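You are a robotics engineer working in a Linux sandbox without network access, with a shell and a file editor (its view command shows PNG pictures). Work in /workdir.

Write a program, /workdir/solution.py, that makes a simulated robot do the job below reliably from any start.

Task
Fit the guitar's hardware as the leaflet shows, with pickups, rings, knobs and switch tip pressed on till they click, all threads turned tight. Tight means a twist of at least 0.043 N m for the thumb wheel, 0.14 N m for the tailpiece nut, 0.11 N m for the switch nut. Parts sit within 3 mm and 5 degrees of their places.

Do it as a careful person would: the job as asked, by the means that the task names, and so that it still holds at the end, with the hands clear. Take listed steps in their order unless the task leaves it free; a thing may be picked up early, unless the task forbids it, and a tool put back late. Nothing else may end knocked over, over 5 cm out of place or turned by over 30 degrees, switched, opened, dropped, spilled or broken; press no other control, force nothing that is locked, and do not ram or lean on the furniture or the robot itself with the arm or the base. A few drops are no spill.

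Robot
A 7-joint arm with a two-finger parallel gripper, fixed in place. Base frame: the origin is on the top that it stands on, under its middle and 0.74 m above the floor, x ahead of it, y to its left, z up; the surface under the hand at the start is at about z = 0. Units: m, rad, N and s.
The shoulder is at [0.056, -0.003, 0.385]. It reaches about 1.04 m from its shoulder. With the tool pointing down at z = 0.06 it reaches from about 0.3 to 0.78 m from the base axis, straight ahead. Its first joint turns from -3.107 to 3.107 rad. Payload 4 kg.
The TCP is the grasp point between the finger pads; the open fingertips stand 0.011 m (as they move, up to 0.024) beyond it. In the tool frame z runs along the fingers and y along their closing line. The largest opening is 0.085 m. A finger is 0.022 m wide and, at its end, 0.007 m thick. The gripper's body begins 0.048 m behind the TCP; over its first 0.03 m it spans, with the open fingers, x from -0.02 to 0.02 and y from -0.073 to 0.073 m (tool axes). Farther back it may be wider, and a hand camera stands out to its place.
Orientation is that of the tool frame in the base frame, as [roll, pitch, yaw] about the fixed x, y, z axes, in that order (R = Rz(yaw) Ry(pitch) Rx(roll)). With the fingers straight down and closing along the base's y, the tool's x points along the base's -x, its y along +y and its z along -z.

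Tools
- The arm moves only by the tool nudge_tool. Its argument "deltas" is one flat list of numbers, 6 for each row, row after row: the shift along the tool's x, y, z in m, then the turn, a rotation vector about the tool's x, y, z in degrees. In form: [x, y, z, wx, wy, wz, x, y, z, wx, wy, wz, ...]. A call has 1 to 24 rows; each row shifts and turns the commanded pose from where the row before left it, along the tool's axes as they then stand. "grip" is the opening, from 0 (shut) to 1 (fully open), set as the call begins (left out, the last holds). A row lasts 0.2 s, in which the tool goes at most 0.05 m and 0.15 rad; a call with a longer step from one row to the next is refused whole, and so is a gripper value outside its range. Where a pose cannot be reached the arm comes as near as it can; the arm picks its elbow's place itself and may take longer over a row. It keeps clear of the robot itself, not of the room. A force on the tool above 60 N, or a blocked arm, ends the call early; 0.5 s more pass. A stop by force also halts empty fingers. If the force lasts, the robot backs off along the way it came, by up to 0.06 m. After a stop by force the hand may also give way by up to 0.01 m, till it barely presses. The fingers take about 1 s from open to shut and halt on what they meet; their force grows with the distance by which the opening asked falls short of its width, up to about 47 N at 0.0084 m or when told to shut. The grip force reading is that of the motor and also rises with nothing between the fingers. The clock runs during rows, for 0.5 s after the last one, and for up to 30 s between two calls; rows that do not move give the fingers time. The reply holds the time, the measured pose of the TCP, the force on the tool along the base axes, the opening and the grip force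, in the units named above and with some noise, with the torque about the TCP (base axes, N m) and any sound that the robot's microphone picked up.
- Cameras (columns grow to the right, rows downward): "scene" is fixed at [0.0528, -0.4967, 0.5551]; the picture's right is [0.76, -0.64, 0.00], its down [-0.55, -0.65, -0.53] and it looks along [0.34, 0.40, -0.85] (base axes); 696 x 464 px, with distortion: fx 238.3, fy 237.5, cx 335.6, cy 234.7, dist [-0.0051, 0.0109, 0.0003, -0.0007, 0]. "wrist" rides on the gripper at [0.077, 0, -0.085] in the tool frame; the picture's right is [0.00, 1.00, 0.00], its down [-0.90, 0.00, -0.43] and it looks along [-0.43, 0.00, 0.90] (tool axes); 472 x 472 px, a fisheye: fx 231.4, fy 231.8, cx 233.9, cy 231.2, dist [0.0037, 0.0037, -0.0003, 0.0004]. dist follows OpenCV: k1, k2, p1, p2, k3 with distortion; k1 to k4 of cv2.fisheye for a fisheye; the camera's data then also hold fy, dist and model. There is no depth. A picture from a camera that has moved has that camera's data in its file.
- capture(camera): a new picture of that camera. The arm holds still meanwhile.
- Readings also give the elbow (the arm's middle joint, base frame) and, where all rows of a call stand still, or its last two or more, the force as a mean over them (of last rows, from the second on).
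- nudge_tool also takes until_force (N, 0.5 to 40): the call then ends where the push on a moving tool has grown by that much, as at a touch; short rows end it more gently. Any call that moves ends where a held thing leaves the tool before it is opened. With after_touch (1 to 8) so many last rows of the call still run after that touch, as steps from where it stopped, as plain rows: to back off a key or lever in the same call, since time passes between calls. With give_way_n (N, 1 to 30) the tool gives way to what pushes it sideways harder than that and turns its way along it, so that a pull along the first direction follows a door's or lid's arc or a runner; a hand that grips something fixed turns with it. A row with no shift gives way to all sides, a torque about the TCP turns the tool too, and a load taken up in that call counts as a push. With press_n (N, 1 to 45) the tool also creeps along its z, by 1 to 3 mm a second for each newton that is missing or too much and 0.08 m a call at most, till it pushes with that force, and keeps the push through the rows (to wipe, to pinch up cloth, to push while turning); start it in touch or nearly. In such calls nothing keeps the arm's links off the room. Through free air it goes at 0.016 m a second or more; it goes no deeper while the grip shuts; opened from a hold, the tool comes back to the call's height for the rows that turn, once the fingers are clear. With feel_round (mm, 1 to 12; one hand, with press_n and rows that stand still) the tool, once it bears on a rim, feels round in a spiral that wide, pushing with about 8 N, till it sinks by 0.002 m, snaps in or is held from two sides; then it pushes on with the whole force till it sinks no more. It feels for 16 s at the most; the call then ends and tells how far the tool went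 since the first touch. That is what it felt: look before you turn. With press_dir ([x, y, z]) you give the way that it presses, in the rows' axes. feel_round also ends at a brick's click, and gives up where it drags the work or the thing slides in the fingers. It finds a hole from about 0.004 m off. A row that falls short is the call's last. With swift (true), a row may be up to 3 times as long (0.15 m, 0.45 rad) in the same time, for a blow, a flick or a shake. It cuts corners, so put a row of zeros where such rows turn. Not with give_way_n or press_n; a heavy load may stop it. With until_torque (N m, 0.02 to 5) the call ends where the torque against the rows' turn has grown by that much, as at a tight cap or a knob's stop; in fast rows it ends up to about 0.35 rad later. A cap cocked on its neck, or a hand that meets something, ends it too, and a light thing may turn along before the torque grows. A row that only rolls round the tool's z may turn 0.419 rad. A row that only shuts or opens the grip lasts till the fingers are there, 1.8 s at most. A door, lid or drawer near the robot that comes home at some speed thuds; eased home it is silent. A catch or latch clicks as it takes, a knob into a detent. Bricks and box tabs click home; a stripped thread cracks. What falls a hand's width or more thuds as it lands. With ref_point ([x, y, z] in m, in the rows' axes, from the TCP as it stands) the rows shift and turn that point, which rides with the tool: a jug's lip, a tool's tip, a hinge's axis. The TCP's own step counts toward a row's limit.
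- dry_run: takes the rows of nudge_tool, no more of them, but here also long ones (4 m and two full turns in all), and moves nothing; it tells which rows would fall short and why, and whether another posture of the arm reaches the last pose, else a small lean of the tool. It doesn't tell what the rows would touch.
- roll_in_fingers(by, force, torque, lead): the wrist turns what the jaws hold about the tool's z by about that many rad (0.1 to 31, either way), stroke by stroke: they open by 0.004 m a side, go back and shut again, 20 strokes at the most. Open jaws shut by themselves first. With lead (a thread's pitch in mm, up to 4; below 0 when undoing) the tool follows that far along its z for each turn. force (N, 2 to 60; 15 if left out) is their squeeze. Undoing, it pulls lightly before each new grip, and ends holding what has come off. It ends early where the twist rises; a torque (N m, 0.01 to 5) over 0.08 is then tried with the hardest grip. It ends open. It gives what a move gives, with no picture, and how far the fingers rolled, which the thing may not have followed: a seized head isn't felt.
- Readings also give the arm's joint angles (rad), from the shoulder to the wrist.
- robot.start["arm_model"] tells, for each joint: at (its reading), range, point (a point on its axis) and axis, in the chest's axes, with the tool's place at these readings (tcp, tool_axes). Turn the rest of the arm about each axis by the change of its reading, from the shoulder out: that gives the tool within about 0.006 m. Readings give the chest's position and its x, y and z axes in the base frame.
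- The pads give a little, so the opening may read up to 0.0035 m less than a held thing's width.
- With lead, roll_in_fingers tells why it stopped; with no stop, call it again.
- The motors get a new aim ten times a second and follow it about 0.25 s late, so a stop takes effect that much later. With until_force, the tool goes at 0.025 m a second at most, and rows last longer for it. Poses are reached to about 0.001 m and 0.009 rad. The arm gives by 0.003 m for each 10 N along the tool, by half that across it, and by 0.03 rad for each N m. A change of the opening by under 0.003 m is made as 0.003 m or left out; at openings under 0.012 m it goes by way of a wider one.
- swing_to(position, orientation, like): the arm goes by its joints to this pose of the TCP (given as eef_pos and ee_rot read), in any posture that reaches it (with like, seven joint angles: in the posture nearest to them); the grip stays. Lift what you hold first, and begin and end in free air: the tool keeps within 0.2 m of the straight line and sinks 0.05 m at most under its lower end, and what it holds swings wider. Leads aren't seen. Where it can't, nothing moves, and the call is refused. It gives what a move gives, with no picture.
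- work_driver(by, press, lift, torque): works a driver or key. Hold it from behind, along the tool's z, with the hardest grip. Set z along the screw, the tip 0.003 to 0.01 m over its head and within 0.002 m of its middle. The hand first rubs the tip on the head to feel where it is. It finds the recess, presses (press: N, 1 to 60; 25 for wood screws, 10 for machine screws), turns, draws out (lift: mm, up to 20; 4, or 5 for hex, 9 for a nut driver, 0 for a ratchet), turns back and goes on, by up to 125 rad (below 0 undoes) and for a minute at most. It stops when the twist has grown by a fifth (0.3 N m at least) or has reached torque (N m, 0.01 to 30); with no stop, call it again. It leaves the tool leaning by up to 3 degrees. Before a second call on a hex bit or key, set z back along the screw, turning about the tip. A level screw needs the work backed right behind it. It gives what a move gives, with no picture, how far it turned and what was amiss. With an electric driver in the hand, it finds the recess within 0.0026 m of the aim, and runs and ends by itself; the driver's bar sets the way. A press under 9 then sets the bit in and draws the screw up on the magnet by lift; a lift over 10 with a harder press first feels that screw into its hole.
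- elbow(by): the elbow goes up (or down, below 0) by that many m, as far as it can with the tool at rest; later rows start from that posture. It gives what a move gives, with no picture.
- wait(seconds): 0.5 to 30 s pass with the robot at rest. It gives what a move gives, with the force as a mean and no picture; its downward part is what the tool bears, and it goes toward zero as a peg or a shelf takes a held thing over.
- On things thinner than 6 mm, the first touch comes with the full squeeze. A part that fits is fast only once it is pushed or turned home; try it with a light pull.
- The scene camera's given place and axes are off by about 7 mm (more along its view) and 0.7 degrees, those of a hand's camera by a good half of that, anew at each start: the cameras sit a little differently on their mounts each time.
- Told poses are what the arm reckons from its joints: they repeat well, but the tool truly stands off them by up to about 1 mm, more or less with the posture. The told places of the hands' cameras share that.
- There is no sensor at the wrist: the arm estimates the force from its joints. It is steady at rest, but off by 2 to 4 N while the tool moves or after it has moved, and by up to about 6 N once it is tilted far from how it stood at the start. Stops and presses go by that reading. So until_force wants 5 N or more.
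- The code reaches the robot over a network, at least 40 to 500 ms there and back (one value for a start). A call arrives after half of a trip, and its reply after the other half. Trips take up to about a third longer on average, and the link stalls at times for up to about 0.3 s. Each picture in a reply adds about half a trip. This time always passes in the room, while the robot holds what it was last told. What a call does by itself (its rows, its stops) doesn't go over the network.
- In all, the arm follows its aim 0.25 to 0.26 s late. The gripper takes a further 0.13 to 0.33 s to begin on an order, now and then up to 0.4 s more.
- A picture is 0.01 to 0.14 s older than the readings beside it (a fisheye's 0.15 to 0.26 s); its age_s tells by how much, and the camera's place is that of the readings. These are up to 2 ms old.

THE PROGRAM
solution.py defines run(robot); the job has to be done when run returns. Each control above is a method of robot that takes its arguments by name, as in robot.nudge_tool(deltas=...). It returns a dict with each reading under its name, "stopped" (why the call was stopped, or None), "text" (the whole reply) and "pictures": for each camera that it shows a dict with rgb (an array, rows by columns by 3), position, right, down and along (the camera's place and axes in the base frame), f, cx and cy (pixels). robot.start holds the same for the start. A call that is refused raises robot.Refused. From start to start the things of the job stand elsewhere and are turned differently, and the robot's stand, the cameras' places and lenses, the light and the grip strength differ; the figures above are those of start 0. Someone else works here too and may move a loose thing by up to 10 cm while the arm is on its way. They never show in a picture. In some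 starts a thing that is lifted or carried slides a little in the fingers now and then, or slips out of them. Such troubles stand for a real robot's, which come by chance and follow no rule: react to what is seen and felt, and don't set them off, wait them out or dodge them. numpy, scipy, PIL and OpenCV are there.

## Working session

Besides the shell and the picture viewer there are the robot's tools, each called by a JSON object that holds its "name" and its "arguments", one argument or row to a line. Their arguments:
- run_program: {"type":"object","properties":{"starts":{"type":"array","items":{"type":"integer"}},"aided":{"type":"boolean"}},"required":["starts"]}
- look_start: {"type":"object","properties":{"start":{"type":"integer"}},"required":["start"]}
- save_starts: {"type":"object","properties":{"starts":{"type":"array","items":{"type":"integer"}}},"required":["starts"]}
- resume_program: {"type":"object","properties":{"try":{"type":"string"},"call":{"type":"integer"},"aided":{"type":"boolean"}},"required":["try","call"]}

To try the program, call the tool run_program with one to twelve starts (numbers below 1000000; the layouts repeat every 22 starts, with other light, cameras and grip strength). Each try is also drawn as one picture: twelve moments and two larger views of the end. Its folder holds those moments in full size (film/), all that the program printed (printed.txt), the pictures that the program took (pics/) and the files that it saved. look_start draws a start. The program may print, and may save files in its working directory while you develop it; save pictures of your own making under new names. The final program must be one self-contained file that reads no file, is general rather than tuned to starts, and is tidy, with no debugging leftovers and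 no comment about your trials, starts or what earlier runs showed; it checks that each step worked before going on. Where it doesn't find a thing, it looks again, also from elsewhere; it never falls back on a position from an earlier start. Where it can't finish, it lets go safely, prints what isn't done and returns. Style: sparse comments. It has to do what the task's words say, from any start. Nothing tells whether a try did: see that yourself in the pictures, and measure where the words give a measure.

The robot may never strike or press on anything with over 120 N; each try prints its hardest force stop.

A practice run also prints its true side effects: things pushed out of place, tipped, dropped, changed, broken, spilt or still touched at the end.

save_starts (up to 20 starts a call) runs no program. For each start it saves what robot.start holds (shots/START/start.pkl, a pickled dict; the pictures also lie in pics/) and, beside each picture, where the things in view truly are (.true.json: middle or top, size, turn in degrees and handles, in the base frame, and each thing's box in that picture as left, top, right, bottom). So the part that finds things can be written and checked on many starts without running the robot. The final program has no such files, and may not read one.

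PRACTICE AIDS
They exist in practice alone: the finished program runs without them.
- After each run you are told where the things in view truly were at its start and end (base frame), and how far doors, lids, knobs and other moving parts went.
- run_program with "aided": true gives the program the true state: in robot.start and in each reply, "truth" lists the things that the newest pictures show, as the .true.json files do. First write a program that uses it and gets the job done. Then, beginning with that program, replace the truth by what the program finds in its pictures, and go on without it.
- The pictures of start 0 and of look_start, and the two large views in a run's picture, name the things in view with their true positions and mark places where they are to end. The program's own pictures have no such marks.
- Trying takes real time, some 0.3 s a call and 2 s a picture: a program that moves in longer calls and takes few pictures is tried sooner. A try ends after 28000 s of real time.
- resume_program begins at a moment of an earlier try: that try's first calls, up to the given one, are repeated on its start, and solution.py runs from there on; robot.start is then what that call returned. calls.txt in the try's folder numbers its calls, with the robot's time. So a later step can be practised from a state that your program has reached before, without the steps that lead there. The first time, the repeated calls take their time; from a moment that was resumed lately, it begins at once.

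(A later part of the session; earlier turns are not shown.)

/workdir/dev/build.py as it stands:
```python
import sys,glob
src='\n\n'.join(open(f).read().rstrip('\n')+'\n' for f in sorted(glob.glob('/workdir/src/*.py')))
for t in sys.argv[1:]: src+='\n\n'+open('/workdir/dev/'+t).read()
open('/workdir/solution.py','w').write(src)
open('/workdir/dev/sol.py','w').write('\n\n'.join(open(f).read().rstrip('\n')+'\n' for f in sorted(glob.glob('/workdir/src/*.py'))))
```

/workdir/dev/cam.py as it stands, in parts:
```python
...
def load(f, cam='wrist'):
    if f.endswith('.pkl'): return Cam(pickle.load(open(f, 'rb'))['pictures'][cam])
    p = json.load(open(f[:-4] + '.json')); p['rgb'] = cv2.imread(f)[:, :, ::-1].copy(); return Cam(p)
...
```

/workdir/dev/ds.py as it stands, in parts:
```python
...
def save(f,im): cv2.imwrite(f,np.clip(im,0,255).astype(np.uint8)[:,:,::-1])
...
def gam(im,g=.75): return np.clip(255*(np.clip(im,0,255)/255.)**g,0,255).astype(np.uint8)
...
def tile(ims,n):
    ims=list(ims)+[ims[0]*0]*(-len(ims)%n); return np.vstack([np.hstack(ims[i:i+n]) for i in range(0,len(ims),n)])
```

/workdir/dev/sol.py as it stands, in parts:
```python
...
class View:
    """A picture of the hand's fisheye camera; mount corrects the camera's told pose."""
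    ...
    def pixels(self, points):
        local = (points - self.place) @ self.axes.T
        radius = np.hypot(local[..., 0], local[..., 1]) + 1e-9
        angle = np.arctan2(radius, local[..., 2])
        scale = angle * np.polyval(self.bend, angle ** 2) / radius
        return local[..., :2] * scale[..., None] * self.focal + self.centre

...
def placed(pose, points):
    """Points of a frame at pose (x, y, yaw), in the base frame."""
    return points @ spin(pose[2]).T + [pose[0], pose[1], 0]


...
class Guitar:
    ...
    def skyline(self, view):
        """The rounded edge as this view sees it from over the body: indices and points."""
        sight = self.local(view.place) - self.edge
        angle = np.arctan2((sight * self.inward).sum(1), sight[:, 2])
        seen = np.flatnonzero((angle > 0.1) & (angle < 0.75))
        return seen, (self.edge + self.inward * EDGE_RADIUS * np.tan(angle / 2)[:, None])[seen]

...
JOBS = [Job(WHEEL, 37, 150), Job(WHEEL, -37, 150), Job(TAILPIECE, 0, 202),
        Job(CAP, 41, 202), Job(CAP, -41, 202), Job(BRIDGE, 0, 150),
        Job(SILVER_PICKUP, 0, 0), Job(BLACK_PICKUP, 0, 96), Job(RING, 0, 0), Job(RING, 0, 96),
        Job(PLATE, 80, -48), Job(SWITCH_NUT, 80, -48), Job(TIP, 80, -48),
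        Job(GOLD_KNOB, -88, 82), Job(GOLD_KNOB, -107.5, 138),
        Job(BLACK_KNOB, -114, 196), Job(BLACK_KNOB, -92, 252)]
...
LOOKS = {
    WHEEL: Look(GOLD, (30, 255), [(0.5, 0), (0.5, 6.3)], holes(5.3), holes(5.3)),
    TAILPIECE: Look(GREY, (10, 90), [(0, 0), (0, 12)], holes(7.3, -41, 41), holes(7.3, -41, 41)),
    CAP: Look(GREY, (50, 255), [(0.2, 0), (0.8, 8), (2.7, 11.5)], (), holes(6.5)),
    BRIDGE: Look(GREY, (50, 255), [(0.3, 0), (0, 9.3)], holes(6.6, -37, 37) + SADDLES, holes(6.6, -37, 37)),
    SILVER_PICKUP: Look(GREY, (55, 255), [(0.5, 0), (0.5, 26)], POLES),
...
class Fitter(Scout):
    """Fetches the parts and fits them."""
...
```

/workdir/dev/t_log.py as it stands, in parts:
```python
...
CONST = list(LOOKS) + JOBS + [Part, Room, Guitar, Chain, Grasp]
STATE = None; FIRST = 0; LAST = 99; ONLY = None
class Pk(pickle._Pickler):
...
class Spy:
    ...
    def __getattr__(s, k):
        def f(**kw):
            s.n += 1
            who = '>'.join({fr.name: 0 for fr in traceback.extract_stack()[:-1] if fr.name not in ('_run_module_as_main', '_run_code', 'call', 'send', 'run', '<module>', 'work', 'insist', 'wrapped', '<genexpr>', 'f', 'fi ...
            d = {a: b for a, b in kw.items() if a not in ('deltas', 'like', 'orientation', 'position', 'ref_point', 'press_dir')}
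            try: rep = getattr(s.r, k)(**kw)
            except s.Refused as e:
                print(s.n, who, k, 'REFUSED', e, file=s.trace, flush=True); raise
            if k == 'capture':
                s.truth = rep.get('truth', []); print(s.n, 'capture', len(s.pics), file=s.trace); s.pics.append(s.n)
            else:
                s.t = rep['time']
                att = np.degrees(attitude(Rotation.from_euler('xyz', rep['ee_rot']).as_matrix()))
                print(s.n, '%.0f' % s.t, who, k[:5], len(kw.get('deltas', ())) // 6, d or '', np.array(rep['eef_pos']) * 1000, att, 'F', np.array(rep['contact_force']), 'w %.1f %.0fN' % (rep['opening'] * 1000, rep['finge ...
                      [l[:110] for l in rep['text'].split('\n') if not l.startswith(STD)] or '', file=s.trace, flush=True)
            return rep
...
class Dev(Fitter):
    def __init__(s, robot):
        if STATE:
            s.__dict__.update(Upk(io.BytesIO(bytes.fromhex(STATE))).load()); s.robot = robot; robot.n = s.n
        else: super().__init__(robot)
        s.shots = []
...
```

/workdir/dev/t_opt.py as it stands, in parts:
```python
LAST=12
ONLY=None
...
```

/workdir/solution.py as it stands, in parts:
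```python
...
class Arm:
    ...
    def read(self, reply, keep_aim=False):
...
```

{"name": "run_program", "arguments": {
  "starts": [1],
  "aided": true
}}

```text
start 1: the program ran to its end; ended at 1897 s after 783 calls; force stops 0; side effects: none; picture: runs/023_start1/film.png
truly, at the start (base frame, m): guitar bridge middle [0.505, -0.174, 0.006], turned -14.0 degrees; guitar tailpiece middle [0.472, -0.357, 0.006], turned -1.0 degrees; switch plate middle [0.168, -0.235, 0.018], turned 90.0 degrees; guitar pickup middle [0.164, 0.43, 0.013], turned -82.0 degrees; pickup ring middle [0.403, -0.17, 0.004], turned -2.0 degrees; guitar pickup middle [0.4, 0.493, 0.013], turned 107.0 degrees; pickup ring middle [0.398, -0.342, 0.004], turned 6.0 degrees; thumb wheel middle [0.168, -0.135, 0.019], turned -90.0 degrees; tailpiece nut middle [0.106, -0.218, 0.007], turned -175.0 degrees; thumb wheel middle [0.168, -0.186, 0.019], turned -87.0 degrees; tailpiece nut middle [0.03, -0.324, 0.007], turned -10.0 degrees; volume knob middle [0.233, -0.135, 0.008], turned -90.0 degrees; volume knob middle [0.103, -0.448, 0.008], turned -146.0 degrees; tone knob middle [0.327, -0.202, 0.008], turned -92.0 degrees; tone knob middle [0.231, -0.212, 0.008], turned -82.0 degrees; switch nut middle [0.168, -0.284, 0.02], turned -102.0 degrees
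truly, at the end (base frame, m): guitar bridge middle [0.304, 0.172, 0.059], turned 90.0 degrees; guitar tailpiece middle [0.305, 0.223, 0.049], turned 90.0 degrees; switch plate middle [0.168, -0.235, 0.018], turned 90.0 degrees; guitar pickup middle [0.164, 0.43, 0.013], turned -82.0 degrees; pickup ring middle [0.403, -0.17, 0.004], turned -2.0 degrees; guitar pickup middle [0.4, 0.493, 0.013], turned 107.0 degrees; pickup ring middle [0.398, -0.342, 0.004], turned 6.0 degrees; tailpiece nut middle [0.345, 0.224, 0.061], turned -80.0 degrees; tailpiece nut middle [0.263, 0.224, 0.061], turned 102.0 degrees; volume knob middle [0.233, -0.135, 0.008], turned -90.0 degrees; volume knob middle [0.103, -0.448, 0.008], turned -146.0 degrees; tone knob middle [0.327, -0.202, 0.008], turned -92.0 degrees; tone knob middle [0.231, -0.212, 0.008], turned -82.0 degrees; switch nut middle [0.168, -0.284, 0.02], turned -102.0 degrees; switch tip middle [0.485, -0.261, 0.006], turned 43.0 degrees; electric guitar middle [0.301, -0.128, 0.037], turned -90.0 degrees
[38 66s] guitar [302.5  22.   -0.3] mount [ -3.1   5.3  -3.3   6.3  -2.9 -12.3] gains [10.4 10.9 11.1]
[110 200s] noted 21 views 17s rail parts rail 0.55 [-132. -231.    4.] up 1.00 2 17 lack [] weak ['bridge 0.30 [ 203. -195.    6.] up 1.00']
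[110 200s] JOB 0 thumb wheel
[125 249s] inspect thumb wheel 0.52 [-133. -207.   19.] up 1.00 -> thumb wheel 0.61 [-133. -207.   19.] up 1.00 err [0.  1.2 0. ] dyaw 0 tilt 0
[125 249s] pick [60.  20.6] w 19 30
[149 299s] put on [-149.7   20.8]
[155 309s] touch 7.2 home 3.8 lean 6 
[202 466s] touch 4.1 home 3.8 lean 6 
[231 529s] touch 4.0 home 3.8 lean 6 
[241 553s] JOB 1 thumb wheel
[252 578s] inspect thumb wheel 0.47 [-133. -156.   19.] up 1.00 -> thumb wheel 0.60 [-134. -157.   19.] up 1.00 err [0.  0.9 0. ] dyaw 0 tilt 0
[252 578s] pick [-225.    20.6] w 19 30
[282 632s] put on [-134.8   20.7]
[293 648s] touch 7.3 home 3.8 lean 10 
[340 805s] touch 4.2 home 3.8 lean 10 
[365 860s] touch 4.1 home 3.8 lean 10 
[375 884s] JOB 2 tailpiece
[391 906s] inspect tailpiece 0.52 [ 172. -377.    6.] up 1.00 -> tailpiece 0.56 [ 172. -377.    6.] up 1.00 err [0.4 1.2 0. ] dyaw -0 tilt 0
[391 906s] pick [88.8  2.3] w 18 29
[419 969s] put on [-179.1    2.1]
[428 982s] touch -0.1 home -0.2 lean 6 
[429 984s] JOB 3 tailpiece nut
[442 1011s] inspect tailpiece nut 0.46 [-195. -240.    6.] up 1.00 -> tailpiece nut 0.42 [-195. -239.    6.] up 1.00 err [ 0.8  1.7 -0.5] dyaw 0 tilt 0
[442 1011s] pick [-255.    20.6] w 20 31
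[467 1058s] put on [-134.7   20.7]
[475 1070s] touch 18.2 home 12.3 lean 0 
[537 1298s] touch 12.2 home 12.3 lean 0 
[557 1348s] touch 11.8 home 12.3 lean 0 
[578 1400s] touch 12.1 home 12.3 lean -0 
[588 1425s] JOB 4 tailpiece nut
[604 1460s] inspect tailpiece nut 0.44 [-270. -346.    6.] up 1.00 -> tailpiece nut 0.50 [-270. -347.    6.] up 1.00 err [ 1.3  0.2 -0.5] dyaw 0 tilt 0
[604 1460s] pick [90.  10.3] w 20 31
[632 1513s] put on [-135.1   10.1]
[641 1525s] touch 17.9 home 12.3 lean 6 
[697 1736s] touch 11.9 home 12.3 lean 6 
[720 1790s] touch 12.0 home 12.3 lean 6 
[730 1814s] JOB 5 bridge
[746 1835s] inspect bridge 0.30 [ 203. -195.    6.] up 1.00 -> bridge 0.44 [ 203. -194.    6.] up 1.00 err [-0.5  1.   0. ] dyaw -0 tilt 0
[746 1835s] pick [75.9  5.7] w 14 25
[773 1880s] put on [-180.3    5.5]
[779 1888s] touch 9.8 home 9.8 lean 6 
Not done: ['silver pickup', 'black pickup', 'pickup ring', 'pickup ring', 'switch plate', 'switch nut', 'switch tip', 'gold knob', 'gold knob', 'black knob', 'black knob'] cpu 37
```

```bash
cd /workdir && ls runs | tail -3 && ls runs/023_start1 && tail -3 runs/023_start1/calls.txt && tail -3 runs/023_start1/trace.txt | cut -c1-220
cat > dev/resume.py <<'E'
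"""python dev/resume.py RUN JOB [LAST] [ONLY,..] -> builds solution.py that resumes there"""
import sys,glob,pickle,subprocess,io
run=glob.glob('/workdir/runs/%s*'%sys.argv[1])[0]; job=int(sys.argv[2])
b=open('%s/state%02d.pkl'%(run,job),'rb').read()
class Any:
    def __init__(s,*a,**k): pass
    def __new__(c,*a,**k): return object.__new__(c)
class U(pickle.Unpickler):
    def persistent_load(s,i): return Any
n=U(io.BytesIO(b)).load()['n']
open('/workdir/dev/t_opt.py','w').write('LAST=%s\nONLY=%s\nSTATE=%r\n'%(sys.argv[3] if len(sys.argv)>3 else 99,'[%s]'%sys.argv[4] if len(sys.argv)>4 else None,b.hex()))
subprocess.run(['python','/workdir/dev/build.py','t_log.py','t_opt.py'])
print('try',run.split('/')[-1],'call',n)
E
python dev/resume.py 023 99 12
```

```text
021_start8
022_start1
023_start1
calls.txt
film
film.png
pics
printed.txt
shots.pkl
solution.py
state00.pkl
state01.pkl
state02.pkl
state03.pkl
state04.pkl
state05.pkl
state99.pkl
trace.txt
779 1890.6 s nudge_tool
780 1894.7 s swing_to
781 1896.9 s nudge_tool
781 1891 withdraw>travel>move nudge 1  [294.9 170.4 125.4] [-180.3    5.5] F [-2.2 -1.8 -1.5] w 0.0 37N 
782 1895 withdraw>travel>swing swing 0  [ 266.8 -173.9  339.7] [-219.9   -0. ] F [-1.   0.4  0.1] w 0.0 37N 
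783 1897 withdraw>grip nudge 1 {'grip': 1.0} [ 266.7 -173.9  339.5] [-219.9   -0. ] F [-0.9  0.3 -0.1] w 85.1 0N 
try 023_start1 call 783
```

```bash
cd /workdir && grep -n REFUSED runs/023_start1/trace.txt | cut -c1-300; wc -l runs/023_start1/calls.txt; python - <<'E'
a=[l.split() for l in open('/workdir/runs/023_start1/calls.txt')]
b=[l.split() for l in open('/workdir/runs/023_start1/trace.txt')]
for i,(x,y) in enumerate(zip(a,b)):
    if (x[-1]=='capture')!=(y[1]=='capture') or x[0]!=y[0]: print(a[i-4:i+2]); print([' '.join(z)[:150] for z in b[i-4:i+2]]); break
E
```

```text
83:83 survey>look_from>travel>swing swing_to REFUSED it found no way there; nothing moved
84:84 survey>look_from>travel>swing swing_to REFUSED it found no way there; nothing moved
781 runs/023_start1/calls.txt
[['81', '142.9', 's', 'wait'], ['82', '143.1', 's', 'capture'], ['83', '151.4', 's', 'swing_to'], ['84', '152.6', 's', 'wait'], ['85', '152.8', 's', 'capture'], ['86', '167.2', 's', 'swing_to']]
["81 143 survey>look_from>look wait 0 {'seconds': 0.5} [195.9 419.6 225.3] [-108.2 0.2] F [-2.2 -1.5 -1.4] w 85.1 0N", '82 capture 24', '83 survey>look_from>travel>swing swing_to REFUSED it found no way there; nothing moved', '84 survey>look_from>travel>swing swing_to REFUSED it found no way there; nothing moved', '85 151 survey>look_from>travel>swing swing 0 [ 84.7 210.1 225.3] [37.2 0.1] F [-0.8 -0.2 -0.5] w 85.1 0N', "86 153 survey>look_from>look wait 0 {'seconds': 0.5} [ 84.6 210.1 225.3] [37.2 0.1] F [-0.9 -0.2 -0.5] w 85.1 0N"]
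```

```bash
cd /workdir && python - <<'E'
s=open('dev/t_log.py').read()
s=s.replace("print(s.n, who, k, 'REFUSED', e, file=s.trace, flush=True); raise","s.n -= 1; print(s.n, who, k, 'REFUSED', e, file=s.trace, flush=True); raise")
s=s.replace("robot.n = s.n\n","robot.n = s.n + FIX\n").replace("STATE = None;","STATE = None; FIX = 0;")
open('dev/t_log.py','w').write(s)
E
python dev/resume.py 023 99 12; echo "FIX=-2" >> dev/t_opt.py; python dev/build.py t_log.py t_opt.py
```

```text
try 023_start1 call 783
```

{"name": "resume_program", "arguments": {
  "try": "023_start1",
  "call": 781,
  "aided": true
}}

```text
start 1: the program ran to its end; ended at 3239 s after 733 calls; force stops 0; side effects: none; picture: runs/024_start1/film.png
truly, at the start (base frame, m): guitar bridge middle [0.505, -0.174, 0.006], turned -14.0 degrees; guitar tailpiece middle [0.472, -0.357, 0.006], turned -1.0 degrees; switch plate middle [0.168, -0.235, 0.018], turned 90.0 degrees; guitar pickup middle [0.164, 0.43, 0.013], turned -82.0 degrees; pickup ring middle [0.403, -0.17, 0.004], turned -2.0 degrees; guitar pickup middle [0.4, 0.493, 0.013], turned 107.0 degrees; pickup ring middle [0.398, -0.342, 0.004], turned 6.0 degrees; thumb wheel middle [0.168, -0.135, 0.019], turned -90.0 degrees; tailpiece nut middle [0.106, -0.218, 0.007], turned -175.0 degrees; thumb wheel middle [0.168, -0.186, 0.019], turned -87.0 degrees; tailpiece nut middle [0.03, -0.324, 0.007], turned -10.0 degrees; volume knob middle [0.233, -0.135, 0.008], turned -90.0 degrees; volume knob middle [0.103, -0.448, 0.008], turned -146.0 degrees; tone knob middle [0.327, -0.202, 0.008], turned -92.0 degrees; tone knob middle [0.231, -0.212, 0.008], turned -82.0 degrees; switch nut middle [0.168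, -0.284, 0.02], turned -102.0 degrees
truly, at the end (base frame, m): guitar bridge middle [0.304, 0.171, 0.059], turned 90.0 degrees; guitar tailpiece middle [0.304, 0.224, 0.049], turned 89.0 degrees; switch plate middle [0.383, -0.026, 0.045], turned 150.0 degrees; guitar pickup middle [0.304, 0.118, 0.042], turned -91.0 degrees; pickup ring middle [0.303, 0.022, 0.047], turned 90.0 degrees; guitar pickup middle [0.303, 0.022, 0.042], turned 90.0 degrees; pickup ring middle [0.304, 0.118, 0.047], turned 89.0 degrees; tailpiece nut middle [0.345, 0.224, 0.062], turned -72.0 degrees; tailpiece nut middle [0.263, 0.224, 0.061], turned 93.0 degrees; volume knob middle [0.233, -0.135, 0.008], turned -90.0 degrees; volume knob middle [0.103, -0.448, 0.008], turned -146.0 degrees; tone knob middle [0.327, -0.202, 0.008], turned -92.0 degrees; tone knob middle [0.231, -0.212, 0.008], turned -82.0 degrees; switch nut middle [0.383, -0.026, 0.051], turned -37.0 degrees; switch tip middle [0.383, -0.026, 0.071], turned 0.0 degrees; electric guitar middle [0.301, -0.127, 0.037], turned -90.0 degrees
egister [ 0.4  0.3 -0.1]
[923 2104s] put on [-180.8   10.2]
[929 2113s] touch -12.7 home -13.8 lean 10 
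[944 2133s] touch -13.7 home -13.8 lean 10 clicked
[945 2134s] JOB 8 pickup ring
[961 2164s] inspect pickup ring 0.72 [ 101. -190.    4.] up 1.00 -> pickup ring 0.75 [ 102. -191.    4.] up 1.00 err [0.2 1.  0. ] dyaw -0 tilt 0
[961 2164s] pick [87.6 10.3] w 47 58
[986 2209s] register [ 0.3  0.6 -0.1]
[998 2228s] register [ 0.4  0.4 -0.1]
[1010 2247s] register [ 0.3  0.4 -0.1]
[1017 2261s] put on [-180.1   10.1]
[1028 2277s] touch 1.6 home -0.2 lean 10 
[1038 2290s] touch 0.2 home -0.2 lean 10 clicked
[1039 2292s] JOB 9 pickup ring
[1055 2313s] inspect pickup ring 0.71 [  97. -363.    4.] up 1.00 -> pickup ring 0.75 [  97. -363.    4.] up 1.00 err [0.  0.5 0. ] dyaw -0 tilt 0
[1055 2313s] pick [-264.2   10.3] w 47 58
[1084 2360s] register [ 0.1  0.4 -0.1]
[1096 2378s] register [ 0.2  0.5 -0.1]
[1108 2397s] register [ 0.3  0.4 -0.1]
[1118 2414s] put on [-180.3   10.1]
[1129 2430s] touch 1.4 home -0.2 lean 10 
[1140 2446s] touch 0.1 home -0.2 lean 10 clicked
[1141 2447s] JOB 10 switch plate
[1156 2497s] inspect switch plate 0.72 [-132. -257.   18.] up 1.00 -> switch plate 0.74 [-133. -257.   18.] up 1.00 err [0.7 0.6 0. ] dyaw 0 tilt 0
[1156 2497s] pick [-240.    15.5] w 36 47
[1183 2546s] register [ 0.4  0.5 -0.1]
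[1195 2565s] register [ 0.3  0.4 -0.1]
[1207 2584s] register [ 0.4  0.3 -0.1]
[1217 2605s] put on [-180.3   15.3]
[1224 2616s] touch -0.1 home -0.2 lean 6 
[1225 2618s] JOB 11 switch nut
[1241 2654s] inspect switch nut 0.53 [-132. -306.   20.] up 1.00 -> switch nut 0.66 [-132. -306.   20.] up 1.00 err [0.8 0.7 0. ] dyaw 0 tilt 0
[1241 2654s] pick [-255.    10.3] w 21 32
[1276 2713s] register [ 0.2  0.5 -0.1]
[1288 2732s] register [ 0.3  0.2 -0.1]
[1300 2751s] register [ 0.3  0.4 -0.1]
[1310 2772s] put on [-180.4   10.2]
[1321 2788s] touch 14.3 home 3.8 lean 6 
[1378 2988s] touch 3.8 home 3.8 lean 6 
[1404 3045s] touch 3.8 home 3.8 lean 6 
[1414 3069s] JOB 12 switch tip
[1430 3088s] inspect switch tip 0.41 [ 185. -282.    6.] up 0.00 -> switch tip 0.63 [ 184. -282.    6.] up 0.00 
[1430 3088s] pick [-138.1  -57.3] w 11.999999999999998 23.0
[1460 3147s] register [ 0.4  0.4 -0.1]
[1472 3167s] register [ 0.5  0.6 -0.1]
[1484 3187s] register [ 0.4  0.4 -0.1]
[1494 3206s] put on [-180.5   32.6]
[1499 3216s] touch 19.1 home 19 lean 0 
[1511 3232s] touch 18.0 home 19 lean -0 clicked
Not done: ['gold knob', 'gold knob', 'black knob', 'black knob'] cpu 13
```

```bash
cd /workdir; head -24 runs/024_start1/printed.txt | cut -c1-200; tail -2 runs/024_start1/calls.txt; grep -c . runs/024_start1/trace.txt; grep -n "guitar_stayed" -A1 runs/024_start1/trace.txt | cut -c1-150 | head -30; python dev/resume.py 024 99
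```

```text
[781 0s] JOB 6 silver pickup
[796 1905s] inspect silver pickup 0.50 [ 96. 471.  13.] up 1.00 -> silver pickup 0.51 [ 96. 472.  13.] up 1.00 err [0.2 0.2 0. ] dyaw -1 tilt 0
[796 1905s] pick [-163.7   10.3] w 38 49
[821 1947s] put on [-180.1   10.3]
[832 1962s] touch -12.7 home -13.8 lean 10 
[842 1976s] touch -13.7 home -13.8 lean 10 clicked
[843 1977s] JOB 7 black pickup
[859 1998s] inspect black pickup 0.58 [-140.  408.   13.] up 1.00 -> black pickup 0.61 [-140.  407.   13.] up 1.00 err [ 0.1 -0.1  0. ] dyaw -0 tilt 0
[859 1998s] pick [-172.3   10.3] w 38 49
[889 2048s] register [ 0.3  0.3 -0.1]
[901 2067s] register [ 0.4  0.4 -0.1]
[913 2086s] register [ 0.4  0.3 -0.1]
[923 2104s] put on [-180.8   10.2]
[929 2113s] touch -12.7 home -13.8 lean 10 
[944 2133s] touch -13.7 home -13.8 lean 10 clicked
[945 2134s] JOB 8 pickup ring
[961 2164s] inspect pickup ring 0.72 [ 101. -190.    4.] up 1.00 -> pickup ring 0.75 [ 102. -191.    4.] up 1.00 err [0.2 1.  0. ] dyaw -0 tilt 0
[961 2164s] pick [87.6 10.3] w 47 58
[986 2209s] register [ 0.3  0.6 -0.1]
[998 2228s] register [ 0.4  0.4 -0.1]
[1010 2247s] register [ 0.3  0.4 -0.1]
[1017 2261s] put on [-180.1   10.1]
[1028 2277s] touch 1.6 home -0.2 lean 10 
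[1038 2290s] touch 0.2 home -0.2 lean 10 clicked
1513 3236.4 s swing_to
1514 3238.6 s nudge_tool
733
34:815 1938 put_on>guitar_stayed>look wait 0 {'seconds': 0.5} [299.3  21.8 125. ] [-180.1   10.3] F [-0.9 -1.4 -2.4] w 38.1 45N 
35-816 capture 4
--
98:879 2033 put_on>guitar_stayed>look wait 0 {'seconds': 0.5} [299.4 117.8 125.1] [-180.    10.3] F [-0.9 -1.1 -1.5] w 38.1 45N 
99-880 capture 9
--
110:891 2052 put_on>guitar_stayed>look wait 0 {'seconds': 0.5} [300.4 118.1 125.5] [-180.2   10.3] F [-0.6 -0.8 -1.1] w 38.1 45N 
111-892 capture 13
--
122:903 2071 put_on>guitar_stayed>look wait 0 {'seconds': 0.5} [300.  117.9 125.5] [-180.2   10.2] F [-1.4 -1.  -2.9] w 38.1 45N 
123-904 capture 17
--
195:976 2194 put_on>guitar_stayed>look wait 0 {'seconds': 0.5} [299.   22.3 124.8] [-180.4   10.3] F [ 0.6 -0.3 -1.9] w 46.6 18N 
196-977 capture 25
--
207:988 2213 put_on>guitar_stayed>look wait 0 {'seconds': 0.5} [298.6  22.  124.6] [-180.4   10.4] F [-1.4 -0.3 -0.8] w 46.6 18N 
208-989 capture 29
--
219:1000 2232 put_on>guitar_stayed>look wait 0 {'seconds': 0.5} [298.8  22.5 124.9] [-180.1   10.5] F [-0.8 -2.6 -1.5] w 46.6 18N 
220-1001 capture 33
--
293:1074 2344 put_on>guitar_stayed>look wait 0 {'seconds': 0.5} [299.4 118.3 124.3] [-180.5   10.3] F [-0.9 -1.9 -2.3] w 46.6 17N 
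294-1075 capture 41
--
305:1086 2363 put_on>guitar_stayed>look wait 0 {'seconds': 0.5} [299.5 118.1 124.6] [-180.3   10.3] F [-0.8  0.5 -1.8] w 46.6 17N 
306-1087 capture 45
--
317:1098 2382 put_on>guitar_stayed>look wait 0 {'seconds': 0.5} [299.3 117.9 125.1] [-180.3   10.2] F [-0.6 -0.9 -1.5] w 46.6 18N 
318-1099 capture 49
--
try 024_start1 call 1514
```

```bash
cd /workdir && for d in runs/01[45]* runs/02[234]*; do echo $d $(stat -c %y $d/solution.py | cut -c12-19) first_pic $(ls -tr --time-style=full-iso -l $d/pics | sed -n 2p | cut -c40-70) end $(stat -c %y $d/film.png | cut -c12-19) $(tail -1 $d/calls.txt); done; ls -l --time-style=full-iso runs/023_start1/*.pkl runs/024_start1/*.pkl | cut -c30-; ls -l --time-style=full-iso runs/024_start1/pics | awk '{print $7,$9}' | sed -n '2,400p' | awk 'NR%16==1' ; nproc; uptime
```

```text
runs/014_start20 02:29:18 first_pic -01 00:00:00.000000000 +0000 13 end 00:00:00 114 172.4 s nudge_tool
runs/014_start5 02:29:18 first_pic -01 00:00:00.000000000 +0000 32 end 00:00:00 289 444.0 s nudge_tool
runs/015_start2 02:34:32 first_pic -01 00:00:00.000000000 +0000 31 end 00:00:00 279 358.0 s nudge_tool
runs/015_start20 02:34:32 first_pic -01 00:00:00.000000000 +0000 15 end 00:00:00 129 200.7 s nudge_tool
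runs/015_start3 02:34:32 first_pic -01 00:00:00.000000000 +0000 34 end 00:00:00 303 519.1 s nudge_tool
runs/015_start8 02:34:32 first_pic -01 00:00:00.000000000 +0000 02 end 00:00:00 20 36.9 s capture
runs/022_start1 04:02:18 first_pic -01 00:00:00.000000000 +0000 13 end 00:00:00 108 185.6 s capture
runs/023_start1 04:04:59 first_pic -01 00:00:00.000000000 +0000 83 end 00:00:00 781 1896.9 s nudge_tool
runs/024_start1 04:41:53 first_pic -01 00:00:00.000000000 +0000 97 end 00:00:00 1514 3238.6 s nudge_tool
48 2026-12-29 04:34:14.857619170 +0000 runs/023_start1/shots.pkl
74 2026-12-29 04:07:20.860668510 +0000 runs/023_start1/state00.pkl
49 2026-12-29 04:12:17.823650194 +0000 runs/023_start1/state01.pkl
54 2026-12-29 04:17:24.896858670 +0000 runs/023_start1/state02.pkl
57 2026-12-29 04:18:47.995398837 +0000 runs/023_start1/state03.pkl
59 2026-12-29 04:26:28.594445583 +0000 runs/023_start1/state04.pkl
61 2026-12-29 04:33:18.029135243 +0000 runs/023_start1/state05.pkl
49 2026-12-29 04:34:14.855774668 +0000 runs/023_start1/state99.pkl
10 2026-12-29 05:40:15.131655766 +0000 runs/024_start1/shots.pkl
98 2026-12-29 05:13:18.200253448 +0000 runs/024_start1/state06.pkl
02 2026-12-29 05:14:42.546619447 +0000 runs/024_start1/state07.pkl
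95 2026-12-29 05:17:10.082717983 +0000 runs/024_start1/state08.pkl
99 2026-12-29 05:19:42.046285596 +0000 runs/024_start1/state09.pkl
00 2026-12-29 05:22:12.138338100 +0000 runs/024_start1/state10.pkl
06 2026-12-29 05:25:07.238096651 +0000 runs/024_start1/state11.pkl
07 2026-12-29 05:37:29.284003833 +0000 runs/024_start1/state12.pkl
94 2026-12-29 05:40:15.126493513 +0000 runs/024_start1/state99.pkl
00:00:00.000000000 1017_wrist.json
00:00:00.000000000 1056_wrist.json
00:00:00.000000000 1113_wrist.json
00:00:00.000000000 1155_wrist.json
00:00:00.000000000 1216_wrist.json
00:00:00.000000000 1256_wrist.json
00:00:00.000000000 1301_wrist.json
00:00:00.000000000 1350_wrist.json
00:00:00.000000000 1493_wrist.json
00:00:00.000000000 1537_wrist.json
00:00:00.000000000 850_wrist.json
00:00:00.000000000 930_wrist.json
00:00:00.000000000 967_wrist.json
2
 05:43:14 up  5:05,  0 users,  load average: 0.02, 0.02, 0.00
```

```bash
cd /workdir
cat > dev/rv.py <<'E'
"""views of a logged run: views(run) -> {call: View}, state(run, n)"""
import sys,pickle,glob,json,io; sys.path.insert(0,'/workdir/dev')
from ds import *
import sol
CONST=list(LOOKS)+JOBS+[Part,Room,Guitar,Chain,Grasp]
class Upk(pickle.Unpickler):
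    def persistent_load(s,i): return CONST[int(i)]
def folder(run): return glob.glob('/workdir/runs/%s*'%run)[0]
def state(run,n=99): return Upk(open('%s/state%02d.pkl'%(folder(run),n),'rb')).load()
def views(run,calls=None):
    st=state(run); d=folder(run); shots=pickle.load(open(d+'/shots.pkl','rb'))
    files=sorted((f for f in glob.glob(d+'/pics/*_wrist.png') if not f.endswith('/000_wrist.png')),key=lambda f:int(f.split('/')[-1].split('_')[0]))
    files=files[len(files)-len(shots):]; out={}
    for f,(n,told,focal,centre,bend,opening,truth) in zip(files,shots):
        if calls is not None and n not in calls: continue
        j=json.load(open(f[:-3]+'json')); j['rgb']=cv2.imread(f)[:,:,::-1]
        assert np.abs(np.array(j['position'])*1000-told[0]).max()<.01,(f,n)
        out[n]=View(j,opening,st['mount'],st['gains']); out[n].truth=truth
    return out
def fitter(run,n=99):
    f=Fitter.__new__(Fitter); f.__dict__.update(state(run,n)); return f
E
cat > /tmp/t8.py <<'E'
import sys; sys.path.insert(0,'/workdir/dev')
from rv import *
ns=[int(l.split()[0])+1 for l in open(folder('024')+'/trace.txt') if 'guitar_stayed' in l]
V=views('024',ns); G=state('024')['room'].guitar; ims=[]
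for n in [ns[i] for i in (0,1,4,7,10,16)]:
    v=V[n]; im=gam(v.rgb); seen,sk=G.skyline(v)
    for q in v.pixels(placed(G.pose,G.edge)): cv2.circle(im,tuple(q.astype(int).tolist()),1,(255,255,0),-1)
    for q in v.pixels(placed(G.pose,sk)): cv2.circle(im,tuple(q.astype(int).tolist()),1,(255,0,0),-1)
    ims.append(im)
save('tmp/a.png',tile(ims,3))
E
python /tmp/t8.py; sed -n '155,175p' runs/023_start1/trace.txt | cut -c1-200;  sed -n '228,243p' runs/023_start1/trace.txt | cut -c1-330
```

```text
155 309 fasten>touch>lower>move nudge 14 {'until_force': 6} [332.3 167.5  81.7] [-150.2    5.9] F [-1.  -1.2  1.2] w 9.6 0N ['stopped in row 12: the force on the tool changed by as much as was asked; 
156 311 fasten>screw>lift nudge 2  [332.8 167.5  91.8] [-150.2    5.9] F [ 0.1  0.3 -0.7] w 9.6 0N 
157 312 fasten>screw>run_down>reach_nut>grip nudge 1 {'grip': 0.32941176470588235} [333.1 167.6  91.9] [-150.2    5.9] F [ 0.   0.1 -0.8] w 27.8 0N 
158 313 fasten>screw>run_down>reach_nut>travel>move nudge 2  [332.9 166.7 125.2] [-150.2    5.8] F [-0.2 -0.6 -2.3] w 27.8 0N 
159 316 fasten>screw>run_down>reach_nut>travel>swing swing 0  [339.9 176.  124.5] [-88.3  10.4] F [-0.5  1.  -2.7] w 27.8 0N 
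160 317 fasten>screw>run_down>reach_nut>travel>move nudge 2  [340.  175.6 100.4] [-88.4  10.4] F [-0.7  0.2 -1. ] w 27.8 0N 
161 319 fasten>screw>run_down>reach_nut>lower>move nudge 7 {'until_force': 6} [340.3 174.9  72.2] [-88.4  10.4] F [-0.7 -1.9 -0.2] w 27.8 0N 
162 320 fasten>screw>run_down>reach_nut>settle>move nudge 3  [339.9 176.1  70.4] [-88.4  10.4] F [-1.  -1.8 -0.8] w 27.8 0N 
163 322 fasten>screw>run_down>reach_nut>settle>move nudge 3  [340.1 175.   70.4] [-88.4  10.4] F [-0.5 -1.9 -1.5] w 27.8 0N 
164 323 fasten>screw>run_down>reach_nut>settle>move nudge 3  [340.1 175.   70.3] [-88.4  10.4] F [-0.4 -1.9 -1.4] w 27.8 0N 
165 324 fasten>screw>run_down>reach_nut>settle>move nudge 3  [340.3 175.9  70.4] [-88.4  10. ] F [-0.3 -2.2 -1.6] w 27.8 0N 
166 326 fasten>screw>run_down>reach_nut>settle>move nudge 3  [339.4 175.4  70.4] [-88.4  10.4] F [ 0.9 -2.8 -2.4] w 27.8 0N 
167 327 fasten>screw>run_down>reach_nut>settle>move nudge 3  [340.5 175.8  70.1] [-88.4  10.4] F [ 0.8 -1.3 -2.7] w 27.8 0N 
168 332 fasten>screw>run_down nudge 16 {'grip': 0.11764705882352941} [343.2 169.   69.9] [-208.3   10.3] F [-1.7 -0.4 -2.2] w 18.9 38N 
169 336 fasten>screw>run_down nudge 16 {'grip': 0.32941176470588235} [340.2 175.6  70.7] [-87.9  10.1] F [-1.3  0.8 -2. ] w 27.8 0N 
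170 341 fasten>screw>run_down nudge 16 {'grip': 0.11764705882352941} [343.  169.1  70.2] [-208.3   10.5] F [-1.3  0.5 -0.9] w 18.9 38N 
171 345 fasten>screw>run_down nudge 16 {'grip': 0.32941176470588235} [340.6 175.3  71. ] [-88.   10.3] F [ 0.4 -2.1 -0.6] w 27.8 0N 
172 349 fasten>screw>run_down nudge 16 {'grip': 0.11764705882352941} [342.8 169.3  70.5] [-208.6   10.5] F [-4.4 -0.9 -0.3] w 18.9 38N 
173 354 fasten>screw>run_down nudge 16 {'grip': 0.32941176470588235} [339.8 175.3  70.5] [-88.2  10.1] F [-0.8 -1.5 -1.5] w 27.8 0N 
174 358 fasten>screw>run_down nudge 16 {'grip': 0.11764705882352941} [342.7 169.3  70.2] [-208.6   10.5] F [-1.2 -0.9 -0.9] w 18.9 37N 
175 363 fasten>screw>run_down nudge 16 {'grip': 0.32941176470588235} [339.5 175.2  70.5] [-88.1  10.1] F [-0.4 -2.3 -2.4] w 27.8 0N 
228 524 fasten>screw>touch>settle>move nudge 3  [332.  167.4  82.3] [-150.     5.9] F [-1.6  0.2 -1.6] w 9.6 0N 
229 526 fasten>screw>touch>settle>move nudge 3  [333.1 167.7  82.3] [-150.5    5.9] F [-1.   0.2 -1.3] w 9.6 0N 
230 527 fasten>screw>touch>settle>move nudge 3  [333.1 167.9  83.4] [-150.1    5.5] F [-1.6  0.1  0. ] w 9.6 0N 
231 529 fasten>screw>touch>lower>move nudge 5 {'until_force': 6} [333.3 168.1  78.5] [-150.1    5.5] F [-1.7 -0.1 -0.4] w 9.6 0N ['stopped in row 5: the force on the tool changed by as much as was asked; the commanded pose now lies on the ro']
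232 530 fasten>screw>lift nudge 2  [332.8 167.8  88.7] [-150.1    5.5] F [-0.8  0.6 -2.1] w 9.6 0N 
233 531 fasten>screw>reach_nut>grip nudge 1 {'grip': 0.32941176470588235} [332.8 167.9  88.5] [-150.1    5.5] F [-0.8  0.5 -2.1] w 27.8 0N 
234 532 fasten>screw>reach_nut>travel>move nudge 2  [333.3 167.8 125. ] [-150.1    5.4] F [ 0.2 -1.1 -1.3] w 27.8 0N 
235 534 fasten>screw>reach_nut>travel>swing swing 0  [342.1 173.  124.6] [-148.6    5.5] F [-0.3 -0.8 -0.8] w 27.8 0N 
236 535 fasten>screw>reach_nut>travel>move nudge 2  [341.8 172.7  99.4] [-148.6    5.6] F [-2.7 -1.3 -0.5] w 27.8 0N 
237 537 fasten>screw>reach_nut>lower>move nudge 7 {'until_force': 6} [341.9 173.   71.7] [-148.6    5.6] F [-2.4 -0.6 -0.9] w 27.8 0N 
238 538 fasten>screw>reach_nut>settle>move nudge 3  [342.  172.9  69.9] [-148.6    5.5] F [-2.4  0.  -1.2] w 27.8 0N 
239 550 fasten>screw roll_ 0 {'by': 0.5, 'torque': 0.1, 'lead': 0.8} [342.1 172.9  69.9] [-154.9    5.8] F [-0.8  0.1 -1.2] w 28.5 0N ['fingers rolled: 0.105', 'strokes: 2', 'stopped: the twist at the wrist rose to the torque asked for']
240 551 fasten>screw>grip nudge 1 {'grip': 0.32941176470588235} [342.1 172.9  69.9] [-154.9    5.8] F [-0.8  0.  -1.2] w 28.5 0N 
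241 553 fasten>lift nudge 4  [341.9 172.9 100.1] [-154.9    5.7] F [-4.  -0.1 -0.7] w 28.5 0N 
242 555 fetch>inspect>grip nudge 1 {'grip': 1.0} [341.9 173.   99.9] [-154.9    5.7] F [-3.9 -0.1 -0.7] w 84.7 0N 
243 556 fetch>inspect>look_round>look_from>travel>move nudge 2  [340.8 176.3 125.4] [-154.9    5.7] F [-0.7  0.3 -1.2] w 84.7 0N 
```

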